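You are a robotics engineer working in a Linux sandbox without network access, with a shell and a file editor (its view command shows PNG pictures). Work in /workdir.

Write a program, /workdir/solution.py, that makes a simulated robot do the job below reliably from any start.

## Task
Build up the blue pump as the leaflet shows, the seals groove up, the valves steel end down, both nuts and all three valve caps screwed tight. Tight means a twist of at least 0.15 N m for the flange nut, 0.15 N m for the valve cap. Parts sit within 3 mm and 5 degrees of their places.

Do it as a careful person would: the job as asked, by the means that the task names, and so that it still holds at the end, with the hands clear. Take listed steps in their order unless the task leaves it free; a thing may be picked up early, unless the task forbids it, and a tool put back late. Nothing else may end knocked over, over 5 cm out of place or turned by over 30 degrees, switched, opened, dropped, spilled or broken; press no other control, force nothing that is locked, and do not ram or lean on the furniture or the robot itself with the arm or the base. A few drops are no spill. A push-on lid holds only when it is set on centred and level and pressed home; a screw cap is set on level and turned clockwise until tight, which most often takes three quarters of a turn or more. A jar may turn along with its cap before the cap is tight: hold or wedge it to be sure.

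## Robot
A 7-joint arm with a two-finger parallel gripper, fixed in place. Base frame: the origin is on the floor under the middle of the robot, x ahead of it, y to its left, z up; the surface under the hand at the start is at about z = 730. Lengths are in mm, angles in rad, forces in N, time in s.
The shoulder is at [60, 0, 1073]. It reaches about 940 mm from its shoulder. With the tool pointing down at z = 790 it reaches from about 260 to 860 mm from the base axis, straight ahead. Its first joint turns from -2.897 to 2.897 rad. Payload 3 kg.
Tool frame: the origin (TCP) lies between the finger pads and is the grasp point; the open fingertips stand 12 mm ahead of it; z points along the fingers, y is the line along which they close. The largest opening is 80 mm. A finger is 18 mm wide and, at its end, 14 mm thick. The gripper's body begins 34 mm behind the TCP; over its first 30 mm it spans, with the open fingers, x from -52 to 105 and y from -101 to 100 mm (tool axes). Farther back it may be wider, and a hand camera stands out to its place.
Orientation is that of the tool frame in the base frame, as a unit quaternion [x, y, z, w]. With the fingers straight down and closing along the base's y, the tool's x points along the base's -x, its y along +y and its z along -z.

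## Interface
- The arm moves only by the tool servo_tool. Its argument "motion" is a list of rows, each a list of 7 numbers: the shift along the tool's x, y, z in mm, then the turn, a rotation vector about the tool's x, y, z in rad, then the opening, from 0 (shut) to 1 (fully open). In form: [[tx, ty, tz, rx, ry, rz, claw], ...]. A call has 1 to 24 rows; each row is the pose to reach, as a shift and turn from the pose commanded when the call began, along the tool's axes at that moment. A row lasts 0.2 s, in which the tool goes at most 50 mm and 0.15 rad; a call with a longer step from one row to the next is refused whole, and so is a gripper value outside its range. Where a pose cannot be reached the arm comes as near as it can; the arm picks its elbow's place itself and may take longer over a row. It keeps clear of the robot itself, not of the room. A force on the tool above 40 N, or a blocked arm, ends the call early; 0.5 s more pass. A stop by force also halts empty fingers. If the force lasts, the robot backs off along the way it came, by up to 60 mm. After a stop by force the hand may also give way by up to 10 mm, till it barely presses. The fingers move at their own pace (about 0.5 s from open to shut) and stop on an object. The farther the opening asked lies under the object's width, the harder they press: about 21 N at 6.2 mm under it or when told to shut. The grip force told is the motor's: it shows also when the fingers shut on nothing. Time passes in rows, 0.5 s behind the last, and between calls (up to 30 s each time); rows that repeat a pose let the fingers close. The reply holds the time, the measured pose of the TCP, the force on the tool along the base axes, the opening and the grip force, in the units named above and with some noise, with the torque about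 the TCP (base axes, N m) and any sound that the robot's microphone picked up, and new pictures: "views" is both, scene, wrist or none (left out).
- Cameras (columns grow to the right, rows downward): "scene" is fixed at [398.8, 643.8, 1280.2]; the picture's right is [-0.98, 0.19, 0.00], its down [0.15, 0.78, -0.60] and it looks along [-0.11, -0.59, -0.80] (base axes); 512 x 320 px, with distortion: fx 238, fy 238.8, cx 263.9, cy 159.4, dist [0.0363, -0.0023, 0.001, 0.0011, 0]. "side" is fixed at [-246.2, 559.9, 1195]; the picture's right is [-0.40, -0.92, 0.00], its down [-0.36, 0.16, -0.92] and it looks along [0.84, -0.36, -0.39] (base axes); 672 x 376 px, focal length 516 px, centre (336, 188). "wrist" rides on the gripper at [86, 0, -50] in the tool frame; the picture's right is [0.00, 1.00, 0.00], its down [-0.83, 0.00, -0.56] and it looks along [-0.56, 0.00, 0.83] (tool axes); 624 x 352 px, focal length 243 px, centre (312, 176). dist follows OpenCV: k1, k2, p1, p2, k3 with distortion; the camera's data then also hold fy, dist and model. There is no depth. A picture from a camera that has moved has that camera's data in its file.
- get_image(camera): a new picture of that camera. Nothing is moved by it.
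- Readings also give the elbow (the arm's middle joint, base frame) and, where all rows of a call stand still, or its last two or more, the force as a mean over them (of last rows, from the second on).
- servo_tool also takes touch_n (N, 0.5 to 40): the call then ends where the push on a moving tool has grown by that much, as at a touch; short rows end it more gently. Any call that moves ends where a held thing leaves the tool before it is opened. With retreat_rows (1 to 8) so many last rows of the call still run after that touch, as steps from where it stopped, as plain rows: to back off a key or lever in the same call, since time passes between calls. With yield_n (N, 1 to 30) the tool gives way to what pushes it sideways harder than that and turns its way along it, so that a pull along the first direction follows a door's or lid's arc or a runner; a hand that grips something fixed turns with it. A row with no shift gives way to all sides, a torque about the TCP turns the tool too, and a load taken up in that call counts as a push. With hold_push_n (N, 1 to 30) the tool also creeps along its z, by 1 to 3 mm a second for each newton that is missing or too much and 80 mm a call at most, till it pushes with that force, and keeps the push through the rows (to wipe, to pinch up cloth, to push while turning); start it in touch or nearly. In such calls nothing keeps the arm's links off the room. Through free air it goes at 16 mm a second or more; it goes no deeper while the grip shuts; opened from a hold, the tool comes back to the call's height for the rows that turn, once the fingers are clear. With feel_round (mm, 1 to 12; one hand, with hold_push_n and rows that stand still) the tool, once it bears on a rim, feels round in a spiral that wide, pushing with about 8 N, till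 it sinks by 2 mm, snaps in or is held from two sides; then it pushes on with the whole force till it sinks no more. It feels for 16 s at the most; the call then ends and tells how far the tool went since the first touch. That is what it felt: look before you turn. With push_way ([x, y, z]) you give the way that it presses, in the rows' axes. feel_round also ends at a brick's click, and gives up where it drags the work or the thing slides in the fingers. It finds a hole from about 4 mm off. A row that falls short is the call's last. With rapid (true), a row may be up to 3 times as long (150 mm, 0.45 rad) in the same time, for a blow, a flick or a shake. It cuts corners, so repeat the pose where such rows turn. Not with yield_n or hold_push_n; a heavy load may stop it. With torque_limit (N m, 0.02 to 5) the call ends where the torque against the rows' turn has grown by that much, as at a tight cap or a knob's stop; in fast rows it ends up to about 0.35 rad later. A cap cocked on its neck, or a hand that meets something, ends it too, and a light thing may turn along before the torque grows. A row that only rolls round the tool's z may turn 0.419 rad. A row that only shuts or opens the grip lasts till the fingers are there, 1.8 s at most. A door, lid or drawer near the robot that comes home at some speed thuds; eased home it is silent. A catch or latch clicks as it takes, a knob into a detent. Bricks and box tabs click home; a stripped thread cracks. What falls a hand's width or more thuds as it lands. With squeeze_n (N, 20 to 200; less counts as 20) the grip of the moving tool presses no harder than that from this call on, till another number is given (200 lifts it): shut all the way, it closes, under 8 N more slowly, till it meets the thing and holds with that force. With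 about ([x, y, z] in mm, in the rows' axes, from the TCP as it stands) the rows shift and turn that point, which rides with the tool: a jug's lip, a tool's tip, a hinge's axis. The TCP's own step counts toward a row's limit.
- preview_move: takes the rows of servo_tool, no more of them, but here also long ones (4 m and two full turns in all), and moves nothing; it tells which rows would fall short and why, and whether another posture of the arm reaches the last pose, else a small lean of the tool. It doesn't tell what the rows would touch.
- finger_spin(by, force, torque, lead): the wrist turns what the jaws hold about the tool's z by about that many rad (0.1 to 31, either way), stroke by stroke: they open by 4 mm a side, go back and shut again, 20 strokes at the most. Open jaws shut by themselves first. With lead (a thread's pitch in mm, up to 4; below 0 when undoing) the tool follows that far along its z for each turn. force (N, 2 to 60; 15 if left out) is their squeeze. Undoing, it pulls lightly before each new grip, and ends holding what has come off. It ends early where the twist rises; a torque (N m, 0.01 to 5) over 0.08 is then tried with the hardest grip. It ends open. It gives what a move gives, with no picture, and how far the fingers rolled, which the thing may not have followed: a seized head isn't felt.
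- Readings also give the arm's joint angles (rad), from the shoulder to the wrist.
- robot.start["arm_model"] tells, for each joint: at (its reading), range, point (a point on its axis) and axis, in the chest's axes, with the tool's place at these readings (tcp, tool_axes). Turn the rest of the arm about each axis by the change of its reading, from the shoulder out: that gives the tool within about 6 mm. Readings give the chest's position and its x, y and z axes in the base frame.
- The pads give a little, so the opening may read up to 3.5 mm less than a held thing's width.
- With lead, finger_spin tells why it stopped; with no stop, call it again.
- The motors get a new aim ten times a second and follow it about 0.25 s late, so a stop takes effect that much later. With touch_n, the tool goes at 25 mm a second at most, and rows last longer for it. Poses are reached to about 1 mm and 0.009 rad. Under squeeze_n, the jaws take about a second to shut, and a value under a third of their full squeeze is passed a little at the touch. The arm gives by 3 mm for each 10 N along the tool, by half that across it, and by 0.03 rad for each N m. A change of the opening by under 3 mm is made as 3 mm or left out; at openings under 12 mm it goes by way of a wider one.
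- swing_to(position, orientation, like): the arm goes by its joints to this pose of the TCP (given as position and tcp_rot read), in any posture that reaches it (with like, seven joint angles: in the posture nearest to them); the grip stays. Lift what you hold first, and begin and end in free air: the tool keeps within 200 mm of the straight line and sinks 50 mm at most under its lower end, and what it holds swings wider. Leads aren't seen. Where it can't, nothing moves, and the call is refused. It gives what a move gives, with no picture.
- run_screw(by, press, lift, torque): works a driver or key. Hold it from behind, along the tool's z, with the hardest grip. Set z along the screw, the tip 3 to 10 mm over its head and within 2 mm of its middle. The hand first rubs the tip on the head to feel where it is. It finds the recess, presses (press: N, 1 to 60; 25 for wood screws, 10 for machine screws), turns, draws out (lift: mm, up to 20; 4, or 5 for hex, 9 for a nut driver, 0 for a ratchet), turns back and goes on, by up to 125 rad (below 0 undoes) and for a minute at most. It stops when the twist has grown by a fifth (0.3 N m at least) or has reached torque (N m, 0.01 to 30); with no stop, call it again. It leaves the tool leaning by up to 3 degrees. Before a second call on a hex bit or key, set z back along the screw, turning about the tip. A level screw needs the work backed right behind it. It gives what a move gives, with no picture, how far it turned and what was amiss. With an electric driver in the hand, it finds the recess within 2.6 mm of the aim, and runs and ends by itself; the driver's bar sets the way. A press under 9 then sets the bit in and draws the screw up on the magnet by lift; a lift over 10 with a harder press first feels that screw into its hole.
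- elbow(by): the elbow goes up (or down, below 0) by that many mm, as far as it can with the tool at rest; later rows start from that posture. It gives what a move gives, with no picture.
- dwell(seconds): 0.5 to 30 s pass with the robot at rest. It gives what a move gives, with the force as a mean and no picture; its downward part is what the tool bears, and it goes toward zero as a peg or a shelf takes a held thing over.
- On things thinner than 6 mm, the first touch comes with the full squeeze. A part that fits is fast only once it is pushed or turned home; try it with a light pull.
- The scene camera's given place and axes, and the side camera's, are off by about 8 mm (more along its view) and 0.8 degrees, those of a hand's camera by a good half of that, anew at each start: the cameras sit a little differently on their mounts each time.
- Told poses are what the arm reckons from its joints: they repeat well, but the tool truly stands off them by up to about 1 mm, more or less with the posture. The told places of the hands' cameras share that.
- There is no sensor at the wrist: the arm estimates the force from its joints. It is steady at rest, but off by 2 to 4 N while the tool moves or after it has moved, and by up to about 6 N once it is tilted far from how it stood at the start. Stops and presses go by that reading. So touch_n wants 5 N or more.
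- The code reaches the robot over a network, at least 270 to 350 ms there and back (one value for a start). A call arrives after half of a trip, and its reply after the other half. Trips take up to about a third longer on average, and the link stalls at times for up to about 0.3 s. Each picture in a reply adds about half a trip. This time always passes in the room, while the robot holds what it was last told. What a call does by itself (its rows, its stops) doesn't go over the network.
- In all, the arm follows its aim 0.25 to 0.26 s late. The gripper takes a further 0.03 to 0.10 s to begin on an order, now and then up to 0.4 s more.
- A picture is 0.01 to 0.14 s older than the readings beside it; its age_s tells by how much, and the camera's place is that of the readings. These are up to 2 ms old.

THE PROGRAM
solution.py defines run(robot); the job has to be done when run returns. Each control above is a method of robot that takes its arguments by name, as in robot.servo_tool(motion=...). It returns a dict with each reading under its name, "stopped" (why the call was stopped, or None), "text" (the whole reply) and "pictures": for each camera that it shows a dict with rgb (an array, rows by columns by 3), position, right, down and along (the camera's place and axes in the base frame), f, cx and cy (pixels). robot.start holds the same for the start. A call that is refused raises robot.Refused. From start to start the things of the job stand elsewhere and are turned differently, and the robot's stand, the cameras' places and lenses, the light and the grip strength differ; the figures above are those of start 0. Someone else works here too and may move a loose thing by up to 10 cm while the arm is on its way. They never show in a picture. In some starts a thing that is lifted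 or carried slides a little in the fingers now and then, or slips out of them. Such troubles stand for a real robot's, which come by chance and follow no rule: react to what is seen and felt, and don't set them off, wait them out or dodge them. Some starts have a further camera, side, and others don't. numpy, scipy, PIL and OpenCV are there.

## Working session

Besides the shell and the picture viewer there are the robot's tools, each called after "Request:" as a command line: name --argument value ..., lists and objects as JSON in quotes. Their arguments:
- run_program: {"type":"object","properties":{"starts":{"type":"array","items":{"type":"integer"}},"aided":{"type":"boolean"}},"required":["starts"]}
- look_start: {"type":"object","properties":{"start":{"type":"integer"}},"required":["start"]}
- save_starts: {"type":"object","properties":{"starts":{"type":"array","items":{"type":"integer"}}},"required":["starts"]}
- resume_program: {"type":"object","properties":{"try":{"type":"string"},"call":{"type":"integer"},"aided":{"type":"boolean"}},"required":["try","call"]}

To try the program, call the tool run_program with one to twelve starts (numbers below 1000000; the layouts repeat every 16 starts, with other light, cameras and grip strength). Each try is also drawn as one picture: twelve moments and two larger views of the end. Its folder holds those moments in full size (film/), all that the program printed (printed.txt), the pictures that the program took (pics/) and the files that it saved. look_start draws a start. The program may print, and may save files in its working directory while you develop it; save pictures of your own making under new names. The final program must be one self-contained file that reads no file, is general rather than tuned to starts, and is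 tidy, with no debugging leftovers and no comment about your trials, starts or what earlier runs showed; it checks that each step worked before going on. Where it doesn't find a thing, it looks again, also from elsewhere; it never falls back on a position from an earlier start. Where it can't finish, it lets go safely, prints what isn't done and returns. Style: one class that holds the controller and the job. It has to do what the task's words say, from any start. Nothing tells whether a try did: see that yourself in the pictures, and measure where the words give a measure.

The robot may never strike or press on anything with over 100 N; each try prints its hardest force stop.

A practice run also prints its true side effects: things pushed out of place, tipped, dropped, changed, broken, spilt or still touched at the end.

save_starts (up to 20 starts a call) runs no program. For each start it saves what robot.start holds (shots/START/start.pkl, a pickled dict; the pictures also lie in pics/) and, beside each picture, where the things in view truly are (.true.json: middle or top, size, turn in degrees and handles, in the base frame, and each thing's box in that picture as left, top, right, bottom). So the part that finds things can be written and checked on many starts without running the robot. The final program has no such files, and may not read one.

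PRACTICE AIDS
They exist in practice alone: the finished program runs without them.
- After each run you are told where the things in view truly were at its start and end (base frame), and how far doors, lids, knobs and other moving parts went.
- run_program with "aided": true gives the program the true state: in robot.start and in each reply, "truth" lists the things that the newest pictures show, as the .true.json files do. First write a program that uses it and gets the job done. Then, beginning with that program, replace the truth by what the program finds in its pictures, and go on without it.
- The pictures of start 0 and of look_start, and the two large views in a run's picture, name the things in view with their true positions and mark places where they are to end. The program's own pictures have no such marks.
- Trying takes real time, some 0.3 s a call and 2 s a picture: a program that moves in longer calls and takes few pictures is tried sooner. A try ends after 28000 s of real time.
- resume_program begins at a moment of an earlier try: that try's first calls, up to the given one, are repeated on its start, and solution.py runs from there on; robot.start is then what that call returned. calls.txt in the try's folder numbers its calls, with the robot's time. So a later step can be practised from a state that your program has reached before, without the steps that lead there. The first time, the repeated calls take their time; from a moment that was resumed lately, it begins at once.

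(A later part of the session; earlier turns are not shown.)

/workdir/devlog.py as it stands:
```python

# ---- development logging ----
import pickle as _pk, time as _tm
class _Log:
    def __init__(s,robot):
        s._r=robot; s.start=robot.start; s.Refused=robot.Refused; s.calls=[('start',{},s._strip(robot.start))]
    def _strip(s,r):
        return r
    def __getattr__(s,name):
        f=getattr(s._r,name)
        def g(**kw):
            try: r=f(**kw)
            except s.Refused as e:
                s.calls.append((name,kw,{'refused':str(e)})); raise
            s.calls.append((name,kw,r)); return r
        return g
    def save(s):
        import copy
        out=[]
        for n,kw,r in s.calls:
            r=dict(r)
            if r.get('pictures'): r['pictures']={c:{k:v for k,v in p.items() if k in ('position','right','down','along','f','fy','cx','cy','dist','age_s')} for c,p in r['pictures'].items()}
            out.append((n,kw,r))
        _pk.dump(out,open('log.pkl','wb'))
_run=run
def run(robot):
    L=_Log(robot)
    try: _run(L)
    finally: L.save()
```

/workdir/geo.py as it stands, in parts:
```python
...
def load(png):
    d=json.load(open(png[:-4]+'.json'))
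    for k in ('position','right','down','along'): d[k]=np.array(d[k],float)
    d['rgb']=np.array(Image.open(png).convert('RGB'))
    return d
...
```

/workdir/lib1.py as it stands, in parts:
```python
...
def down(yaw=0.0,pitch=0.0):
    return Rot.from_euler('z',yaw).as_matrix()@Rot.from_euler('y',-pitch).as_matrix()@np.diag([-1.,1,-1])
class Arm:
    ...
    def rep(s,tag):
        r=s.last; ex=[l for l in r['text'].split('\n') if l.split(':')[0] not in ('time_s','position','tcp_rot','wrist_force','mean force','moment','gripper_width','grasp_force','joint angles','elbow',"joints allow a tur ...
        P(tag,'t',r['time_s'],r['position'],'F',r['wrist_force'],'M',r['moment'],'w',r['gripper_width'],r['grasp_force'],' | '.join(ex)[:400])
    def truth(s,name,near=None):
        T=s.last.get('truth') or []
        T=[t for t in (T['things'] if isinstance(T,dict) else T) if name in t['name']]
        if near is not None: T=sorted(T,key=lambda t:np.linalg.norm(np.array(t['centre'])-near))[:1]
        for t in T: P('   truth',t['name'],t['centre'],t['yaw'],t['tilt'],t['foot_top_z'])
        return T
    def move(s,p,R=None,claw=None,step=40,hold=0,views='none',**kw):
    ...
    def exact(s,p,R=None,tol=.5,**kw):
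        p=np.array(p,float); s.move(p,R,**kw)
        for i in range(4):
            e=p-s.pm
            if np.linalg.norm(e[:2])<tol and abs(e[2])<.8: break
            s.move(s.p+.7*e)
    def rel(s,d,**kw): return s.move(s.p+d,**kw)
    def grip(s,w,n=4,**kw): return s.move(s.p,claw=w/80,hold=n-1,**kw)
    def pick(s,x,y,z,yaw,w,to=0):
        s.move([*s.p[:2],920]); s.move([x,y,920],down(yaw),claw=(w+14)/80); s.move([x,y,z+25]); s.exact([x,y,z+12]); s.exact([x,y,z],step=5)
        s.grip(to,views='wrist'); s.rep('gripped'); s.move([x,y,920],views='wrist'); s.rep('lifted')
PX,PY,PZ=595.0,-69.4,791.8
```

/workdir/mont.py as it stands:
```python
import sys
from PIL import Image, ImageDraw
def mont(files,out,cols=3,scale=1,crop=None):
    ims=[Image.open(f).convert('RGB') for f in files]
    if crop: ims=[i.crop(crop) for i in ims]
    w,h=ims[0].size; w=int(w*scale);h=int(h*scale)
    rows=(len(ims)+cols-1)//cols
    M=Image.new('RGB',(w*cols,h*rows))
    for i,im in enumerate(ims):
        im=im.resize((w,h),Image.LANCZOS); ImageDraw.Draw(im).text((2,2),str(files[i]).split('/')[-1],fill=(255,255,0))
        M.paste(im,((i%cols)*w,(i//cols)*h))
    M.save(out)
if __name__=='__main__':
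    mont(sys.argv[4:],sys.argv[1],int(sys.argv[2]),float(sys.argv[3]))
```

```bash
cd /workdir && cat $(ls -d runs/* | tail -1)/out.txt | sed 's/the force on the tool changed by as much as was asked; the commanded pose now lies on the row.s line, as far along as the tool got/TOUCH/'
```

```text
gripped t 16.7 [572.3, 179.6, 744.0] F [0.8, -2.0, 1.4] M [0.11, 0.09, 0.04] w 14.0 39.9 
lifted t 18.6 [571.9, 178.9, 920.1] F [0.5, -3.1, 1.1] M [0.19, 0.13, -0.03] w 14.0 40.4 
deep t 24.9 [595.6, 22.4, 827.5] F [-0.8, -1.7, 1.3] M [0.16, 0.05, 0.01] w 14.0 39.9 
   truth hollow dowel [595.0, 22.0, 820.0] 87.0 0 [814.0, 826.0]
open t 26.8 [595.6, 22.5, 827.5] F [-0.8, -1.6, 1.4] M [0.16, 0.04, 0.01] w 26.0 0.1 
   truth hollow dowel [595.0, 22.0, 800.0] 87.0 0 [794.0, 806.0]
gripped t 40.6 [470.6, 6.8, 744.1] F [1.5, -1.1, 3.1] M [0.06, 0.33, 0.18] w 13.8 39.4 
lifted t 42.6 [471.1, 6.7, 919.9] F [0.4, -3.2, 0.3] M [0.29, 0.16, 0.01] w 13.8 40.2 
feel t 54.9 [594.9, -161.3, 823.0] F [-1.1, -4.0, 2.8] M [0.42, -0.03, -0.05] w 14.0 39.8 the tool went since the first touch: [-2.6, -1.8, -47.8] | stopped in row 6: it sank and bears again, or is held from two sides; the commanded pose is now the measured one
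   truth hollow dowel [595.0, -162.0, 815.0] -134.0 1 [809.0, 821.0]
deep t 56.3 [594.8, -161.8, 826.5] F [-1.8, -3.1, 1.5] M [0.25, -0.06, -0.11] w 14.0 40.3 
   truth hollow dowel [595.0, -162.0, 819.0] -134.0 1 [812.0, 825.0]
open t 58.2 [594.8, -161.7, 826.5] F [-1.8, -3.1, 1.6] M [0.24, -0.06, -0.1] w 26.0 0.1 
   truth hollow dowel [595.0, -162.0, 800.0] -134.0 0 [794.0, 806.0]
gripped t 75.1 [491.9, 93.7, 743.7] F [-0.2, -0.7, 1.7] M [0.05, 0.18, -0.01] w 31.0 39.2 
lifted t 77.0 [491.7, 93.6, 919.5] F [0.3, -1.9, -0.9] M [0.11, 0.18, -0.22] w 31.0 39.2 
above (0, 0) t 85.0 [594.9, -18.5, 840.5] F [-1.2, -2.9, 1.4] M [0.31, 0.04, -0.09] w 31.0 39.4 
  down t 87.0 [594.9, -19.6, 828.0] F [-3.0, -2.7, 1.2] M [0.21, -0.21, 0.15] w 31.0 39.7 
   truth seal retainer [595.0, -20.0, 831.0] -109.0 0 [826.0, 836.0]
above (1.2, 0) t 89.6 [596.4, -19.7, 839.6] F [-2.7, -2.1, 3.2] M [0.02, -0.08, -0.07] w 31.0 39.8 
  down t 91.6 [595.8, -19.7, 833.9] F [-3.5, -1.4, 5.0] M [0.03, -0.08, 0.0] w 31.0 39.6 stopped in row 6: TOUCH
   truth seal retainer [596.0, -19.0, 831.0] -109.0 0 [826.0, 836.0]
above (0, 1.2) t 94.0 [595.3, -18.3, 839.4] F [-2.1, -1.5, 2.1] M [0.06, -0.09, 0.0] w 31.0 39.1 
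  down t 96.2 [595.5, -19.1, 833.8] F [-1.2, -3.9, 1.8] M [0.19, 0.16, -0.09] w 31.0 40.1 stopped in row 7: TOUCH
   truth seal retainer [595.0, -18.0, 831.0] -109.0 0 [826.0, 836.0]
above (-2, 0) t 99.6 [593.3, -19.0, 840.5] F [-0.6, -1.2, 0.5] M [0.11, 0.13, -0.09] w 31.0 40.0 
  down t 101.7 [593.5, -19.1, 834.6] F [1.2, -2.6, 3.5] M [0.11, 0.21, -0.05] w 31.0 39.9 stopped in row 6: TOUCH
   truth seal retainer [592.0, -20.0, 831.0] -109.0 0 [825.0, 836.0]
above (0, 2) t 104.1 [594.9, -17.5, 839.5] F [-0.1, -2.3, 1.2] M [0.0, 0.09, 0.03] w 31.0 40.0 
  down t 106.4 [594.9, -17.7, 833.6] F [0.8, -2.6, 2.8] M [0.03, 0.35, 0.01] w 31.0 40.1 stopped in row 7: TOUCH
   truth seal retainer [595.0, -17.0, 831.0] -109.0 3 [825.0, 837.0]
above (3, 0) t 111.8 [597.6, -19.4, 840.2] F [0.4, -3.0, 1.5] M [0.26, 0.25, -0.1] w 31.0 40.0 
  down t 113.5 [597.5, -19.0, 835.5] F [0.3, -2.1, 2.0] M [0.08, 0.18, 0.02] w 31.0 39.8 stopped in row 4: TOUCH
   truth seal retainer [598.0, -20.0, 831.0] -109.0 3 [825.0, 837.0]
feel t 121.2 [595.1, -19.6, 811.6] F [-0.7, -1.7, -1.0] M [0.0, 0.03, 0.19] w 31.0 40.0 the tool went since the first touch: [-2.7, -2.1, -23.6] | stopped in row 6: it sank and bears again, or is held from two sides; the commanded pose is now the measured one
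   truth seal retainer [595.0, -20.0, 803.0] -109.0 3 [797.0, 809.0]
deep t 122.7 [595.3, -19.6, 811.6] F [-1.3, -2.2, 0.0] M [0.16, 0.02, 0.04] w 31.0 40.0 stopped in row 3: TOUCH
   truth seal retainer [595.0, -20.0, 803.0] -109.0 3 [797.0, 809.0]
open t 124.5 [595.3, -19.6, 811.6] F [-0.6, -1.6, -0.9] M [0.09, 0.09, 0.01] w 44.0 0.0 
   truth seal retainer [595.0, -20.0, 799.0] -109.0 0 [794.0, 804.0]
   truth seal retainer [595.0, -20.0, 799.0] -109.0 0 [794.0, 804.0]
grip t 143.7 [617.8, 194.3, 744.2] F [-1.6, -1.8, 1.9] M [0.15, -0.09, 0.0] w 23.5 4.4 stopped in row 4: the held thing left the tool; the commanded pose is now the measured one
   truth cup seal [602.0, 196.0, 736.0] 146.0 174 [730.0, 742.0]
above t 155.0 [595.9, -19.3, 840.4] F [-1.4, -2.5, 2.1] M [0.23, -0.16, -0.04] w 25.0 0.0 
deep 12 t 157.1 [595.5, -19.4, 834.1] F [-0.1, -1.8, 2.1] M [0.13, 0.12, 0.05] w 25.0 0.0 
   truth cup seal [397.0, -13.0, 734.0] -1.0 0 [730.0, 738.0]
deep 10 t 158.4 [595.2, -19.1, 831.8] F [0.0, -2.0, 2.5] M [0.06, 0.16, 0.03] w 25.0 0.0 
   truth cup seal [397.0, -13.0, 734.0] -1.0 0 [730.0, 738.0]
deep 8 t 159.8 [595.5, -19.2, 829.9] F [0.5, -2.3, 2.2] M [0.16, 0.22, 0.16] w 25.0 0.0 
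   truth cup seal [397.0, -13.0, 734.0] -1.0 0 [730.0, 738.0]
deep 6 t 161.2 [595.3, -19.4, 828.4] F [0.8, -2.1, 1.7] M [0.12, 0.17, 0.11] w 25.0 0.0 
   truth cup seal [397.0, -13.0, 734.0] -1.0 0 [730.0, 738.0]
deep 2 t 162.9 [595.4, -19.3, 824.0] F [0.7, -2.6, 0.9] M [0.28, 0.18, 0.1] w 25.0 0.0 
   truth cup seal [397.0, -13.0, 734.0] -1.0 0 [730.0, 738.0]
deep -2 t 164.7 [595.4, -19.3, 820.1] F [0.8, -2.9, 1.5] M [0.3, 0.18, 0.1] w 25.0 0.0 
   truth cup seal [397.0, -13.0, 734.0] -1.0 0 [730.0, 738.0]
deep -6 t 166.5 [595.6, -19.2, 816.4] F [-0.8, -2.3, 3.6] M [-0.04, 0.11, 0.12] w 25.0 0.1 
   truth cup seal [397.0, -13.0, 734.0] -1.0 0 [730.0, 738.0]
deep -10 t 168.6 [595.4, -19.2, 816.4] F [-0.9, -2.2, 2.8] M [-0.02, 0.15, 0.11] w 25.0 0.1 stopped in row 4: TOUCH
   truth cup seal [397.0, -13.0, 734.0] -1.0 0 [730.0, 738.0]
open t 170.6 [595.5, -19.2, 816.4] F [-0.7, -2.2, 1.5] M [-0.01, 0.08, 0.12] w 44.0 0.1 
   truth cup seal [397.0, -13.0, 734.0] -1.0 0 [730.0, 738.0]
   truth cup seal [397.0, -13.0, 734.0] -1.0 0 [730.0, 738.0]
press t 180.1 [595.7, -19.2, 816.4] F [0.2, -2.2, 2.1] M [0.13, 0.13, 0.04] w 20.0 0.0 stopped in row 16: TOUCH
   truth cup seal [397.0, -13.0, 734.0] -1.0 0 [730.0, 738.0]
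press t 182.4 [595.4, -19.5, 816.4] F [-0.5, -2.9, 2.6] M [0.11, 0.05, -0.06] w 20.0 0.0 stopped in row 7: TOUCH
   truth cup seal [397.0, -13.0, 734.0] -1.0 0 [730.0, 738.0]
push t 185.2 [596.3, -19.7, 816.2] F [-6.0, -3.1, 27.6] M [0.23, 0.46, -0.05] w 20.8 2.4 
   truth cup seal [397.0, -13.0, 734.0] -1.0 0 [730.0, 738.0]
   truth cup seal [397.0, -13.0, 734.0] -1.0 0 [730.0, 738.0]
```

```bash
cd /workdir && ls runs/010_start1/pics/*wrist.png | tail -22 | head -8; P=runs/010_start1/pics; python3 mont.py v/a.png 2 1.3 $(ls $P/*wrist.png | tail -19 | head -4); python3 - <<'E'
import pickle
d=pickle.load(open('runs/010_start1/log.pkl','rb'))
for i,(n,kw,r) in enumerate(d):
    if 84<=i<=98: print(i,r['time_s'],r['position'],r['gripper_width'],r['grasp_force'],[round(x,2) for x in kw['motion'][-1]],len(kw['motion']),r['stopped'],[ (t['centre'],t['tilt']) for t in r['truth'] if 'cup' in t['name']] if r.get('pictures') else '')
E
```

```text
runs/010_start1/pics/098_wrist.png
runs/010_start1/pics/099_wrist.png
runs/010_start1/pics/100_wrist.png
runs/010_start1/pics/102_wrist.png
runs/010_start1/pics/109_wrist.png
runs/010_start1/pics/114_wrist.png
runs/010_start1/pics/115_wrist.png
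runs/010_start1/pics/118_wrist.png
84 134.6 [618.6, 193.7, 768.1] 40.0 0.1 [-0.0, 0.0, 150.0, 0.0, 0.0, 0.0, 0.5] 4 None 
85 135.6 [619.2, 193.7, 753.2] 40.0 0.1 [-0.0, 0.0, 15.0, 0.0, 0.0, 0.0, 0.5] 1 None 
86 136.6 [618.0, 194.1, 754.8] 40.0 0.0 [0.84, 0.21, -1.26, 0.0, 0.0, 0.0, 0.5] 1 None 
87 138.1 [619.4, 193.0, 742.7] 40.0 0.0 [-0.84, -0.21, 12.26, 0.0, 0.0, 0.0, 0.5] 3 None [([397.0, -13.0, 734.0], 0), ([713.0, 252.0, 734.0], 0), ([618.0, 194.0, 734.0], 0)]
88 139.2 [618.7, 194.1, 743.9] 40.0 0.0 [0.98, 0.7, -0.91, 0.0, 0.0, 0.0, 0.5] 1 None 
89 140.2 [617.1, 194.0, 743.5] 40.0 0.1 [0.49, -0.07, -0.07, 0.0, 0.0, 0.0, 0.5] 1 None 
90 141.3 [617.8, 193.3, 743.7] 40.0 0.1 [-0.63, 0.0, -0.35, 0.0, 0.0, 0.0, 0.5] 1 None 
91 142.3 [617.7, 194.3, 743.7] 40.0 0.0 [-0.14, 0.49, -0.21, 0.0, 0.0, 0.0, 0.5] 1 None 
92 143.7 [617.8, 194.3, 744.2] 23.5 4.4 [0.0, 0.0, 0.0, 0.0, 0.0, 0.0, 0.32] 4 stopped in row 4: the held thing left the tool; the commanded pose is now the measured one [([397.0, -13.0, 734.0], 0), ([713.0, 252.0, 734.0], 0), ([618.0, 194.0, 734.0], 1)]
93 146.2 [617.7, 193.7, 920.3] 25.0 0.1 [-0.56, -0.65, -175.8, 0.0, 0.0, 0.0, 0.32] 5 None [([397.0, -13.0, 734.0], 0), ([713.0, 252.0, 734.0], 0), ([602.0, 196.0, 736.0], 174)]
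94 149.5 [595.8, -18.8, 920.1] 25.0 0.1 [21.29, -213.58, 0.38, -0.0, 0.0, -1.58, 0.32] 12 None 
95 150.7 [596.1, -19.4, 840.4] 25.0 0.1 [0.0, 0.0, 80.0, 0.0, 0.0, 0.0, 0.32] 2 None [([397.0, -13.0, 734.0], 0), ([713.0, 252.0, 734.0], 0), ([600.0, 196.0, 734.0], 180)]
96 151.9 [594.4, -19.2, 840.3] 25.0 0.0 [0.0, 0.77, 0.28, 0.0, 0.0, 0.0, 0.32] 1 None 
97 152.9 [594.5, -19.1, 839.3] 25.0 0.1 [0.14, -0.42, 0.21, 0.0, 0.0, 0.0, 0.32] 1 None 
98 154.0 [595.1, -20.0, 840.3] 25.0 0.1 [0.21, -0.35, -0.49, 0.0, 0.0, 0.0, 0.32] 1 None 
```

View /workdir/v/a.png

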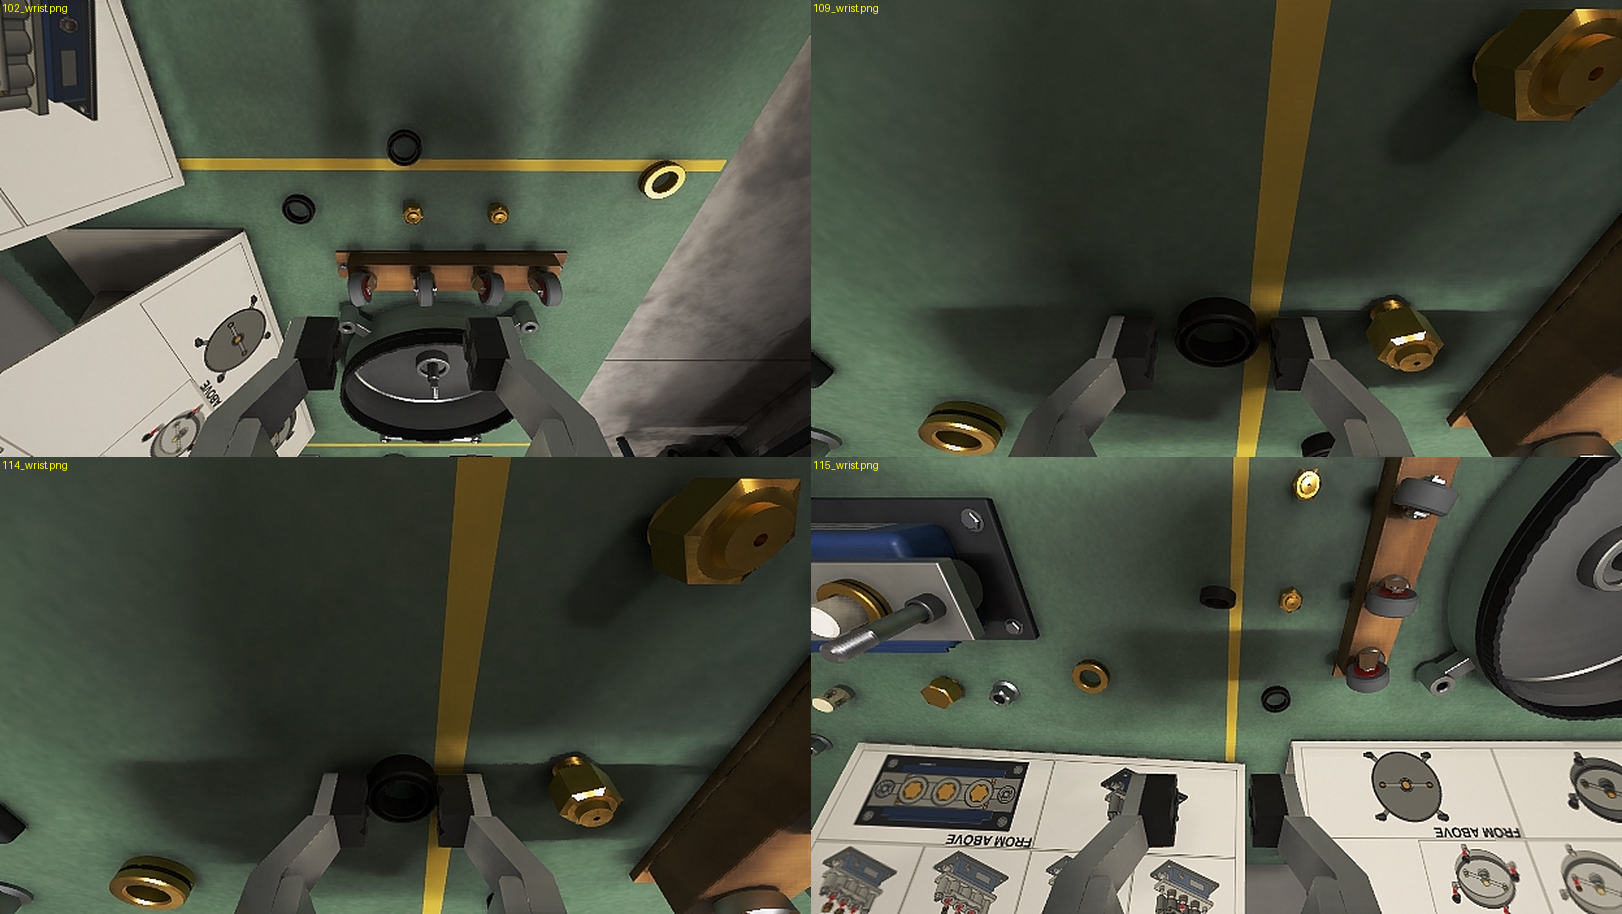

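```bash
cd /workdir && cat > exp.py <<'E'
def run(robot):
    a=Arm(robot)
    for seq in ((25.5,25.5,25.5),(26,26),(27,27),(24,24),(30,25,25),(22,22,25,28),(0,24,27,30)):
        for w in seq:
            a.grip(w,n=5); a.rep(f'grip {w}')
        a.rel([0,0,6],step=3,views='wrist'); a.rep('   lift'); a.truth('cup',a.p)
        a.rel([0,0,-6],step=3); 
        a.grip(40,views='wrist'); a.truth('cup',a.p)
E
cat lib1.py exp.py devlog.py > solution.py; sed -n 89,94p runs/010_start1/calls.txt
```

```text
89 140.2 s servo_tool
90 141.3 s servo_tool
91 142.3 s servo_tool
92 143.7 s servo_tool
93 146.2 s servo_tool
94 149.5 s servo_tool
```

Request:
resume_program --try "010_start1" --call 91 --aided true

```text
start 1: the program ran to its end; ended at 216 s after 41 calls; force stops 0; side effects: none; picture: runs/011_start1/film.png
truly, at the start (base frame, mm): alloy pump head middle [484.0, -130.0, 755.0], turned 79.0 degrees; hollow dowel middle [572.0, 179.0, 736.0], turned 87.0 degrees; hollow dowel middle [471.0, 7.0, 736.0], turned -151.0 degrees; seal retainer middle [492.0, 94.0, 735.0], turned -165.0 degrees; cup seal middle [397.0, -13.0, 734.0], turned -1.0 degrees; cage valve middle [637.0, -318.0, 742.0], turned -132.0 degrees; seal retainer middle [400.0, 221.0, 735.0], turned -44.0 degrees; cup seal middle [713.0, 252.0, 734.0], turned 155.0 degrees; cage valve middle [662.0, -228.0, 742.0], turned -175.0 degrees; seal retainer middle [685.0, 79.0, 735.0], turned 40.0 degrees; cup seal middle [618.0, 194.0, 734.0], turned 13.0 degrees; cage valve middle [706.0, -166.0, 742.0], turned -68.0 degrees; flange nut middle [775.0, -242.0, 737.0], turned -50.0 degrees; flange nut middle [705.0, -10.0, 737.0], turned -148.0 degrees; valve cap middle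 [489.0, -274.0, 739.0], turned 167.0 degrees; valve cap middle [609.0, -255.0, 739.0], turned -133.0 degrees
truly, at the end (base frame, mm): alloy pump head middle [484.0, -130.0, 755.0], turned 79.0 degrees; hollow dowel middle [595.0, 22.0, 800.0], turned 87.0 degrees; hollow dowel middle [595.0, -162.0, 800.0], turned -134.0 degrees; seal retainer middle [595.0, -20.0, 799.0], turned -109.0 degrees; cup seal middle [397.0, -13.0, 734.0], turned -1.0 degrees; cage valve middle [637.0, -318.0, 742.0], turned -132.0 degrees; seal retainer middle [400.0, 221.0, 735.0], turned -44.0 degrees; cup seal middle [713.0, 252.0, 734.0], turned 155.0 degrees; seal retainer middle [685.0, 79.0, 735.0], turned 40.0 degrees; cup seal middle [618.0, 194.0, 734.0], turned 12.0 degrees; cage valve middle [706.0, -166.0, 742.0], turned -68.0 degrees; flange nut middle [775.0, -242.0, 737.0], turned -50.0 degrees; flange nut middle [705.0, -10.0, 737.0], turned -148.0 degrees; valve cap middle [489.0, -274.0, 739.0], turned 167.0 degrees; valve cap middle [609.0, -255.0, 739.0], turned -133.0 degrees; valve cap middle [700.0, -62.0, 739.0], turned -178.0 degrees
```

```bash
cd /workdir && cat > o.sh <<'E'
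cat $(ls -d runs/* | tail -1)/out.txt | sed 's/the force on the tool changed by as much as was asked; the commanded pose now lies on the row.s line, as far along as the tool got/TOUCH/; s/; the commanded pose is now the measured one//'
E
sh o.sh
```

```text
grip 25.5 t 143.7 [617.8, 194.6, 744.0] F [-1.5, -1.8, 1.9] M [0.15, -0.08, 0.0] w 23.5 4.5 stopped in row 3: the held thing left the tool
grip 25.5 t 146.1 [617.8, 194.5, 744.0] F [-1.6, -2.0, 1.1] M [0.12, -0.09, 0.0] w 25.0 0.0 
grip 25.5 t 147.9 [617.8, 194.5, 744.0] F [-1.6, -2.0, 1.1] M [0.14, -0.09, 0.0] w 25.5 1.8 
   lift t 149.3 [617.7, 194.4, 750.4] F [-1.2, -1.5, 1.0] M [0.07, 0.07, -0.15] w 25.5 1.7 
   truth cup seal [618.0, 194.0, 740.0] 13.0 0 [736.0, 744.0]
   truth cup seal [618.0, 194.0, 734.0] 13.0 0 [730.0, 738.0]
grip 26 t 154.4 [617.8, 194.2, 744.3] F [-1.5, -1.6, 1.8] M [0.03, -0.06, 0.15] w 26.0 1.3 stopped in row 3: the held thing left the tool
grip 26 t 156.2 [617.8, 194.2, 744.3] F [-1.5, -1.6, 1.8] M [0.03, -0.07, 0.16] w 26.0 1.4 
   lift t 157.6 [617.9, 194.3, 750.7] F [-1.8, -1.9, 0.8] M [0.06, -0.1, -0.04] w 26.0 1.7 
   truth cup seal [618.0, 194.0, 740.0] 13.0 0 [736.0, 744.0]
   truth cup seal [617.0, 194.0, 734.0] 13.0 0 [730.0, 738.0]
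grip 27 t 163.2 [617.6, 193.9, 744.7] F [-2.4, -1.3, 1.7] M [0.06, -0.2, 0.05] w 27.0 0.5 
grip 27 t 165.0 [617.6, 193.9, 744.7] F [-2.4, -1.3, 1.6] M [0.07, -0.2, 0.05] w 27.0 0.6 
   lift t 166.4 [617.6, 194.4, 750.0] F [-2.3, -1.1, 1.2] M [-0.16, -0.02, -0.06] w 27.0 0.8 
   truth cup seal [618.0, 194.0, 739.0] 13.0 0 [735.0, 743.0]
   truth cup seal [618.0, 194.0, 734.0] 13.0 0 [730.0, 738.0]
grip 24 t 172.0 [617.9, 194.0, 744.5] F [-1.4, -1.5, 0.8] M [0.1, -0.04, 0.01] w 24.8 2.8 
grip 24 t 173.8 [617.9, 194.0, 744.5] F [-1.4, -1.5, 0.7] M [0.09, -0.04, 0.0] w 24.8 2.9 
   lift t 175.3 [617.5, 193.9, 750.5] F [-1.0, -1.3, 1.6] M [-0.01, 0.08, 0.05] w 24.8 2.5 
   truth cup seal [617.0, 194.0, 740.0] 13.0 0 [736.0, 744.0]
   truth cup seal [618.0, 194.0, 734.0] 13.0 0 [730.0, 738.0]
grip 30 t 181.0 [617.9, 194.4, 744.7] F [-1.2, -1.3, 1.5] M [0.09, -0.06, 0.22] w 29.8 0.0 
grip 25 t 183.1 [617.9, 194.4, 744.7] F [-1.2, -1.3, 1.7] M [0.08, -0.06, 0.22] w 25.2 2.4 
grip 25 t 184.8 [617.9, 194.4, 744.7] F [-1.1, -1.3, 1.6] M [0.09, -0.07, 0.23] w 25.2 2.1 
   lift t 186.3 [617.9, 194.1, 750.0] F [0.4, -1.1, 1.1] M [0.17, 0.15, -0.09] w 25.2 2.0 
   truth cup seal [618.0, 194.0, 740.0] 13.0 0 [736.0, 744.0]
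   truth cup seal [618.0, 194.0, 734.0] 13.0 0 [730.0, 738.0]
grip 22 t 191.9 [618.1, 194.0, 744.4] F [-0.1, -1.4, 1.3] M [0.17, 0.16, 0.17] w 23.5 4.4 
grip 22 t 193.7 [618.1, 194.0, 744.4] F [-0.1, -1.4, 1.3] M [0.17, 0.17, 0.17] w 23.5 4.5 
grip 25 t 195.6 [618.1, 194.0, 744.4] F [-0.1, -1.4, 1.4] M [0.18, 0.17, 0.17] w 23.5 3.8 
grip 28 t 197.6 [618.1, 194.0, 744.4] F [-0.1, -1.3, 1.2] M [0.16, 0.16, 0.17] w 28.5 0.1 
   lift t 199.0 [618.1, 194.1, 750.1] F [0.3, -1.8, 1.0] M [0.06, 0.18, -0.08] w 28.5 0.1 
   truth cup seal [618.0, 194.0, 734.0] 13.0 0 [730.0, 738.0]
   truth cup seal [618.0, 194.0, 734.0] 13.0 0 [730.0, 738.0]
grip 0 t 204.6 [618.1, 194.0, 744.0] F [0.4, -1.7, 2.4] M [0.04, 0.16, 0.05] w 17.5 39.6 
grip 24 t 206.4 [618.1, 194.0, 744.0] F [0.4, -1.6, 2.4] M [0.05, 0.16, 0.05] w 24.5 2.9 
grip 27 t 208.7 [618.1, 194.0, 744.0] F [0.4, -1.7, 2.3] M [0.04, 0.16, 0.05] w 27.2 0.1 
grip 30 t 210.5 [618.1, 194.0, 744.0] F [0.3, -1.7, 2.4] M [0.04, 0.15, 0.05] w 30.5 0.0 
   lift t 211.9 [617.9, 194.4, 750.8] F [0.3, -1.5, 1.2] M [0.03, 0.1, -0.13] w 30.5 0.0 
   truth cup seal [618.0, 194.0, 734.0] 12.0 0 [730.0, 738.0]
   truth cup seal [618.0, 194.0, 734.0] 12.0 0 [730.0, 738.0]
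```

```bash
cd /workdir && cat > exp.py <<'E'
def run(robot):
    a=Arm(robot)
    S=np.array([PX,PY+50,822.])
    for w in (30,26,26): a.grip(w,n=5); a.rep(f'grip {w}')
    a.rel([0,0,10],step=5);a.move([*a.p[:2],920],views='wrist'); a.rep('lift'); a.truth('cup',a.p)
    a.move([*S[:2],920],down(np.pi/2))
    a.exact(S+[0,0,18],views='wrist'); a.rep('above'); a.truth('cup',S)
    for z in (14,12,10,8,6,2,-2,-5):
        a.move(S+[0,0,z],step=1,touch_n=8,views='wrist'); a.rep(f'deep {z}'); a.truth('cup',S)
    a.grip(44,views='wrist'); a.rep('open'); a.truth('cup',S)
    a.move(S+[0,0,25],views='wrist'); a.truth('cup',S)
    a.grip(20)
    a.exact(S+[0,0,18])
    a.move(S+[0,0,-12],step=2,touch_n=10,views='wrist'); a.rep(f'press'); a.truth('cup',S)
    a.move(S+[0,0,-12],step=1,touch_n=10,views='wrist'); a.rep(f'press'); a.truth('cup',S)
    a.move(a.p,hold=8,hold_push_n=28,views='wrist'); a.rep('push'); a.truth('cup',S)
    a.move(S+[0,0,70],views='wrist'); a.truth('cup',S)
E
cat lib1.py exp.py devlog.py > solution.py
```

```text
(no output)
```

Request:
resume_program --try "010_start1" --call 91 --aided true

```text
start 1: the program ran to its end; ended at 186 s after 25 calls; force stops 1, the hardest at 40 N; side effects: none; picture: runs/012_start1/film.png
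truly, at the start (base frame, mm): alloy pump head middle [484.0, -130.0, 755.0], turned 79.0 degrees; hollow dowel middle [572.0, 179.0, 736.0], turned 87.0 degrees; hollow dowel middle [471.0, 7.0, 736.0], turned -151.0 degrees; seal retainer middle [492.0, 94.0, 735.0], turned -165.0 degrees; cup seal middle [397.0, -13.0, 734.0], turned -1.0 degrees; cage valve middle [637.0, -318.0, 742.0], turned -132.0 degrees; seal retainer middle [400.0, 221.0, 735.0], turned -44.0 degrees; cup seal middle [713.0, 252.0, 734.0], turned 155.0 degrees; cage valve middle [662.0, -228.0, 742.0], turned -175.0 degrees; seal retainer middle [685.0, 79.0, 735.0], turned 40.0 degrees; cup seal middle [618.0, 194.0, 734.0], turned 13.0 degrees; cage valve middle [706.0, -166.0, 742.0], turned -68.0 degrees; flange nut middle [775.0, -242.0, 737.0], turned -50.0 degrees; flange nut middle [705.0, -10.0, 737.0], turned -148.0 degrees; valve cap middle [489.0, -274.0, 739.0], turned 167.0 degrees; valve cap middle [609.0, -255.0, 739.0], turned -133.0 degrees
truly, at the end (base frame, mm): alloy pump head middle [484.0, -130.0, 755.0], turned 79.0 degrees; hollow dowel middle [595.0, 22.0, 800.0], turned 87.0 degrees; hollow dowel middle [595.0, -162.0, 800.0], turned -134.0 degrees; seal retainer middle [595.0, -20.0, 799.0], turned -109.0 degrees; cup seal middle [397.0, -13.0, 734.0], turned -1.0 degrees; cage valve middle [637.0, -318.0, 742.0], turned -132.0 degrees; seal retainer middle [400.0, 221.0, 735.0], turned -44.0 degrees; cup seal middle [713.0, 252.0, 734.0], turned 155.0 degrees; seal retainer middle [685.0, 79.0, 735.0], turned 40.0 degrees; cup seal middle [595.0, -20.0, 808.0], turned 97.0 degrees; cage valve middle [706.0, -166.0, 742.0], turned -68.0 degrees; flange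 nut middle [775.0, -242.0, 737.0], turned -50.0 degrees; flange nut middle [705.0, -10.0, 737.0], turned -148.0 degrees; valve cap middle [489.0, -274.0, 739.0], turned 167.0 degrees; valve cap middle [609.0, -255.0, 739.0], turned -133.0 degrees; valve cap middle [700.0, -62.0, 739.0], turned -178.0 degrees
```

```bash
cd /workdir && sh o.sh; P=$(ls -d runs/* | tail -1)/pics; python3 - <<E
from mont import mont
import glob
mont(sorted(glob.glob('$P/*wrist.png'))[-16:],'v/a.png',4,2,(212,170,412,320))
E
```

```text
grip 30 t 144.2 [617.8, 194.6, 743.5] F [-1.8, -1.9, 1.2] M [0.17, -0.12, -0.02] w 30.0 0.0 
grip 26 t 146.0 [617.8, 194.6, 743.6] F [-1.7, -1.9, 1.4] M [0.18, -0.1, -0.02] w 26.2 1.3 
grip 26 t 147.9 [617.8, 194.6, 743.6] F [-1.7, -1.9, 1.4] M [0.17, -0.12, -0.02] w 26.2 1.2 
lift t 150.9 [618.6, 195.0, 920.9] F [-1.4, -2.3, 0.7] M [0.16, -0.04, -0.01] w 26.2 1.2 
   truth cup seal [618.0, 195.0, 911.0] 13.0 0 [907.0, 915.0]
above t 157.7 [595.1, -19.0, 840.2] F [0.8, -2.0, 2.1] M [0.23, 0.28, 0.0] w 26.2 0.8 
   truth cup seal [595.0, -19.0, 830.0] 103.0 0 [826.0, 835.0]
deep 14 t 159.1 [595.4, -19.4, 837.1] F [0.4, -1.2, 2.3] M [0.15, 0.18, -0.01] w 26.2 1.1 
   truth cup seal [595.0, -19.0, 827.0] 103.0 0 [823.0, 831.0]
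deep 12 t 160.5 [595.3, -19.4, 835.5] F [0.3, -1.0, 2.3] M [-0.04, 0.14, 0.06] w 26.2 0.8 
   truth cup seal [595.0, -19.0, 826.0] 103.0 0 [822.0, 830.0]
deep 10 t 161.9 [595.3, -19.5, 833.2] F [0.7, -0.5, 2.3] M [-0.02, 0.14, 0.03] w 26.2 1.1 
   truth cup seal [595.0, -19.0, 824.0] 103.0 2 [819.0, 828.0]
deep 8 t 163.3 [595.5, -19.6, 831.1] F [-0.3, -0.3, 2.2] M [0.07, 0.09, 0.11] w 26.2 1.2 stopped in row 2: the held thing left the tool
   truth cup seal [595.0, -20.0, 824.0] 99.0 3 [819.0, 829.0]
deep 6 t 165.2 [595.1, -19.3, 828.3] F [-0.4, -0.5, 4.0] M [0.01, 0.23, 0.2] w 26.2 1.8 
   truth cup seal [595.0, -20.0, 824.0] 97.0 1 [819.0, 828.0]
deep 2 t 166.9 [595.4, -19.1, 823.8] F [1.1, 0.3, 2.7] M [-0.06, 0.24, 0.16] w 27.2 6.0 
   truth cup seal [595.0, -20.0, 821.0] 97.0 5 [816.0, 827.0]
deep -2 t 168.7 [595.3, -19.3, 820.5] F [0.3, -0.2, 1.4] M [-0.1, 0.24, 0.24] w 27.8 7.5 
   truth cup seal [595.0, -20.0, 817.0] 97.0 5 [812.0, 823.0]
deep -5 t 170.3 [595.2, -19.3, 818.0] F [-0.5, -0.6, 3.4] M [-0.15, 0.3, 0.16] w 27.8 7.2 
   truth cup seal [595.0, -20.0, 816.0] 97.0 5 [810.0, 821.0]
open t 172.3 [595.3, -19.3, 817.3] F [0.7, -0.4, 1.5] M [-0.05, 0.28, 0.15] w 43.8 0.0 
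   truth cup seal [595.0, -20.0, 815.0] 97.0 5 [810.0, 821.0]
   truth cup seal [595.0, -20.0, 815.0] 97.0 5 [810.0, 821.0]
press t 179.7 [595.2, -19.3, 823.7] F [-2.8, -2.3, 8.1] M [0.23, 0.14, 0.03] w 19.8 0.0 stopped in row 12: TOUCH
   truth cup seal [595.0, -20.0, 808.0] 97.0 0 [804.0, 812.0]
press t 181.8 [594.8, -19.3, 823.7] F [-0.7, -2.2, 4.8] M [0.3, 0.21, 0.02] w 19.8 0.0 stopped in row 5: TOUCH
   truth cup seal [595.0, -20.0, 808.0] 97.0 0 [803.0, 812.0]
push t 184.5 [594.9, -19.0, 821.9] F [-9.0, -1.8, 28.1] M [0.39, 0.43, -0.11] w 19.8 0.4 
   truth cup seal [595.0, -20.0, 807.0] 97.0 1 [802.0, 811.0]
   truth cup seal [595.0, -20.0, 808.0] 97.0 0 [804.0, 812.0]
```

View /workdir/v/a.png

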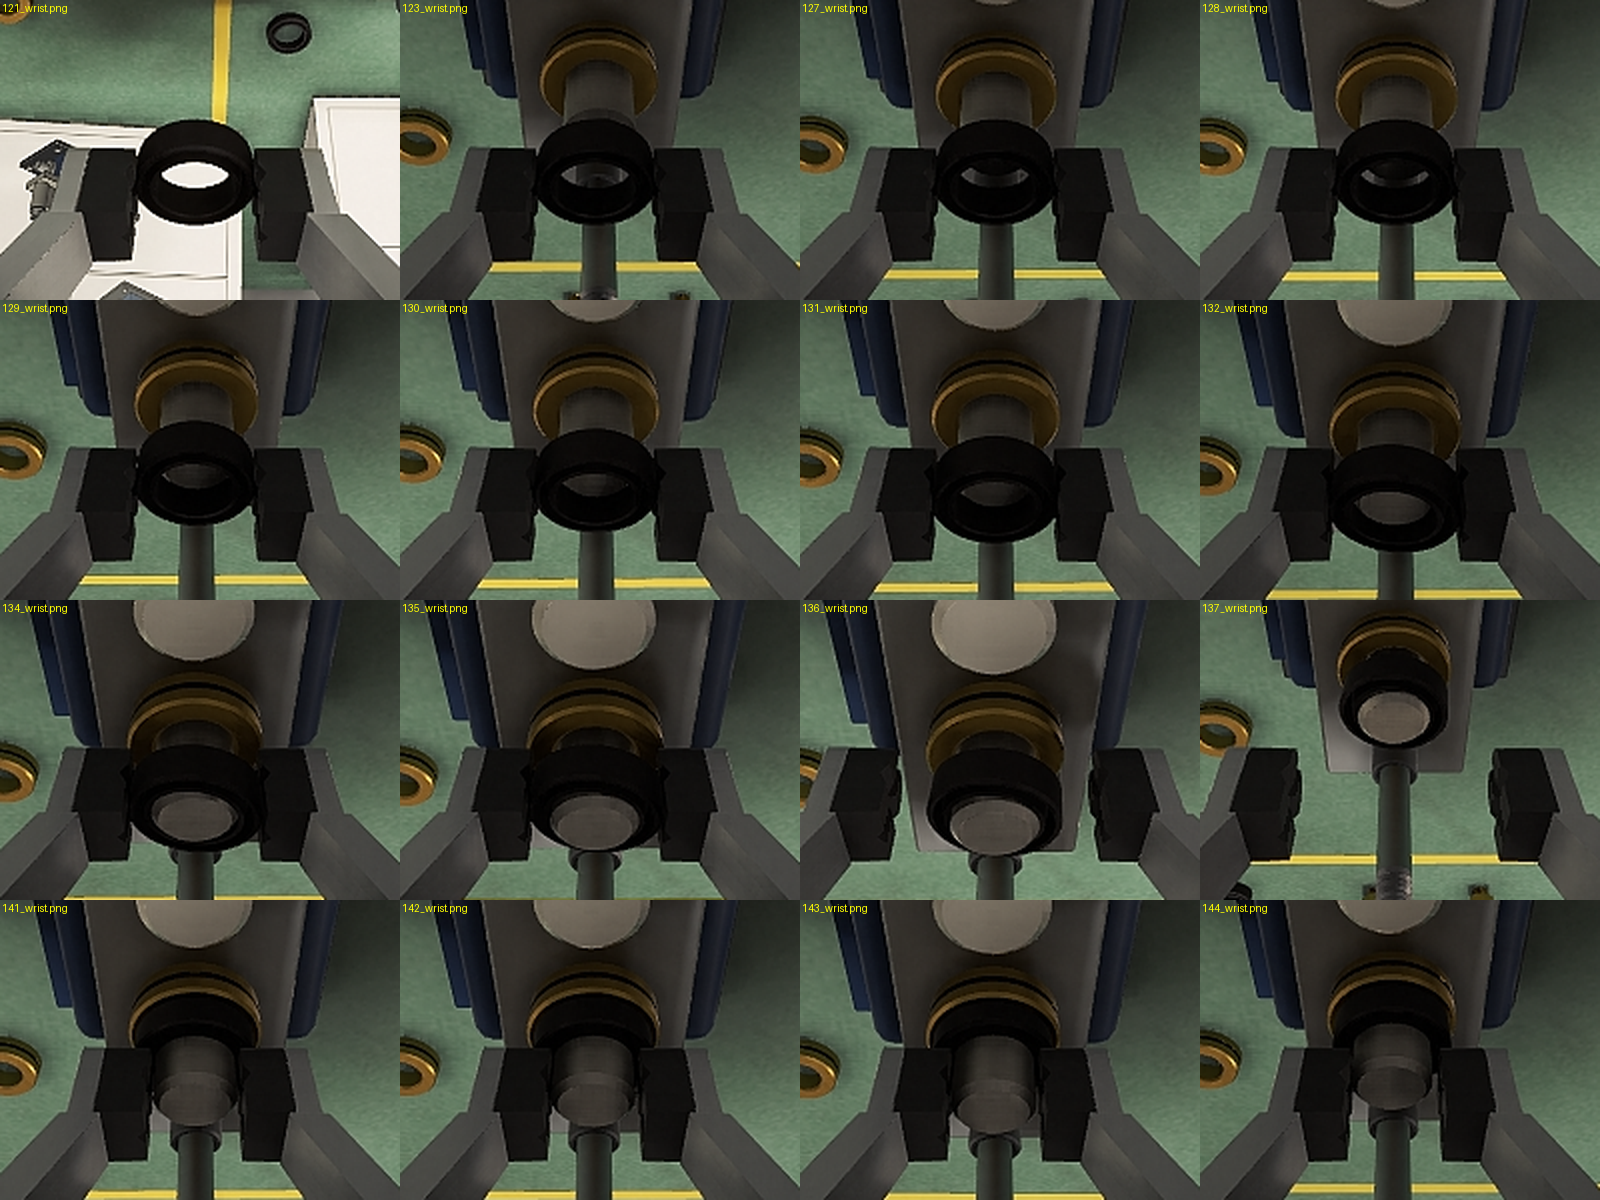

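```bash
cd /workdir && python3 - <<'E'
import pickle
d=pickle.load(open('runs/012_start1/log.pkl','rb'))
print(d[-1][2]['text'][-400:], d[-1][1])
E
cat > exp.py <<'E'
def find(a,name,near,yaw):
    a.move([*a.p[:2],930]); a.move([*near[:2],930],down(yaw),views='wrist')
    T=[t for t in a.last['truth'] if name in t['name'] and t['foot_top_z'][0]<735]
    t=min(T,key=lambda t:np.linalg.norm(np.array(t['centre'][:2])-near[:2])); return t
def run(robot):
    a=Arm(robot)
    for (x,y),k,yaw in (((572,179),1,0),((471,7),-1,-.3)):
        t=find(a,'dowel',np.array([x,y]),yaw); 
        a.pick(*t['centre'][:2],744,yaw,15)
        S=np.array([PX,PY+92*k,857.])
        a.move([*S[:2],920],down(0))
        a.exact(S+[0,0,16])
        a.move(S+[0,0,-30],step=4,touch_n=8); a.rep('deep')
        a.grip(26,views='wrist'); a.truth('dowel',S)
    Y={1:np.pi/2,-1:-np.pi/2,0:np.pi/2-.35}
    for (x,y),k,yaw in (((492,94),1,.6),((400,221),0,.6),((685,79),-1,0)):
        t=find(a,'retainer',np.array([x,y]),yaw)
        a.pick(*t['centre'][:2],744,yaw,32)
        S=np.array([PX,PY+50*k,822.])
        a.move([*S[:2],920],down(Y[k]))
        a.exact(S+[0,0,16])
        a.move(a.p,hold=5,hold_push_n=8,feel_round=5); a.rep('feel')
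        a.grip(44,views='wrist'); a.truth('retainer',S)
    for (x,y),k,yaw in (((618,194),1,0),((713,252),0,.3),((397,-13),-1,0)):
        t=find(a,'cup',np.array([x,y]),yaw); x,y=t['centre'][:2]
        a.move([x,y,920],claw=.5); a.move([x,y,770]); a.exact([x,y,755]); a.exact([x,y,743.5],step=5)
        for w in (30,26,26): a.grip(w,n=5)
        a.rep('grip')
        a.rel([0,0,10],step=5);a.move([*a.p[:2],920])
        S=np.array([PX,PY+50*k,822.])
        a.move([*S[:2],920],down(Y[k]))
        a.exact(S+[0,0,18]+{1:np.array([0,0,0]),0:np.array([1,0,0]),-1:np.array([0,1,0])}[k],views='wrist'); a.truth('cup',S)
        a.move([*a.p[:2],820],step=1.5,touch_n=8,views='wrist'); a.rep(f'deep'); a.truth('cup',S)
        a.grip(44,views='wrist'); a.truth('cup',S)
        a.move(S+[0,0,18])
        a.grip(20.5)
        a.exact(S+[0,0,18])
        a.move(S+[0,0,-2],step=2,touch_n=10,views='wrist'); a.rep(f'press'); a.truth('cup',S)
        a.move(a.p,hold=6,hold_push_n=20); a.rep('push')
        a.move(S+[0,0,20],step=5,views='wrist'); a.rep('up'); a.truth('cup',S)
    a.move([*a.p[:2],930]); a.move([484,-130,930],down(np.radians(79)),claw=1,views='wrist'); a.truth('head')
E
cat lib1.py exp.py devlog.py > solution.py
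```

```text
 2.272, 0.089, 0.49, -1.663]
elbow: [255.0, 8.0, 1335.1]
joints allow a turn about the tool's z of: [4.363, -2.793]
chest position: [0.1, -0.0, 1072.9]
chest axes: [[1.0, 0.0, 0.0], [0.0, 1.0, 0.0], [0.0, 0.0, 1.0]]
stops so far: 1, the hardest at 40 N
stopped in row 2: the force on the tool passed its limit at 40 N (the readings are from after the stop); the commanded pose is now the measured one {'motion': [[0.2491486505546153, -0.10084594786273517, -35.04957567567298, 0.0, 0.0, 0.0, 0.25], [0.4982973011092306, -0.20169189572547033, -70.09915135134597, 0.0, 0.0, 0.0, 0.25]], 'views': 'wrist'}
```

Request:
run_program --starts '[1]' --aided true

```text
start 1: the program ran to its end; ended at 324 s after 172 calls; force stops 1, the hardest at 40 N; side effects: none; picture: runs/013_start1/film.png
truly, at the start (base frame, mm): alloy pump head middle [484.0, -130.0, 755.0], turned 79.0 degrees; hollow dowel middle [572.0, 179.0, 736.0], turned 87.0 degrees; hollow dowel middle [471.0, 7.0, 736.0], turned -151.0 degrees; seal retainer middle [492.0, 94.0, 735.0], turned -165.0 degrees; cup seal middle [397.0, -13.0, 734.0], turned -1.0 degrees; cage valve middle [637.0, -318.0, 742.0], turned -132.0 degrees; seal retainer middle [400.0, 221.0, 735.0], turned -44.0 degrees; cup seal middle [713.0, 252.0, 734.0], turned 155.0 degrees; cage valve middle [662.0, -228.0, 742.0], turned -175.0 degrees; seal retainer middle [685.0, 79.0, 735.0], turned 40.0 degrees; cup seal middle [618.0, 194.0, 734.0], turned 13.0 degrees; cage valve middle [706.0, -166.0, 742.0], turned -68.0 degrees; flange nut middle [775.0, -242.0, 737.0], turned -50.0 degrees; flange nut middle [705.0, -10.0, 737.0], turned -148.0 degrees; valve cap middle [489.0, -274.0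, 739.0], turned 167.0 degrees; valve cap middle [609.0, -255.0, 739.0], turned -133.0 degrees
truly, at the end (base frame, mm): alloy pump head middle [484.0, -130.0, 755.0], turned 79.0 degrees; hollow dowel middle [595.0, 22.0, 800.0], turned 87.0 degrees; hollow dowel middle [445.0, 66.0, 736.0], turned -162.0 degrees; seal retainer middle [595.0, -20.0, 799.0], turned -105.0 degrees; cup seal middle [595.0, -120.0, 808.0], turned -89.0 degrees; cage valve middle [637.0, -318.0, 742.0], turned -132.0 degrees; seal retainer middle [595.0, -70.0, 799.0], turned -9.0 degrees; cup seal middle [595.0, -70.0, 808.0], turned -143.0 degrees; cage valve middle [662.0, -228.0, 742.0], turned -175.0 degrees; seal retainer middle [595.0, -120.0, 799.0], turned -54.0 degrees; cup seal middle [595.0, -20.0, 808.0], turned 97.0 degrees; cage valve middle [706.0, -166.0, 742.0], turned -68.0 degrees; flange nut middle [775.0, -242.0, 737.0], turned -50.0 degrees; flange nut middle [705.0, -10.0, 737.0], turned -148.0 degrees; valve cap middle [489.0, -274.0, 739.0], turned 167.0 degrees; valve cap middle [609.0, -255.0, 739.0], turned -133.0 degrees
```

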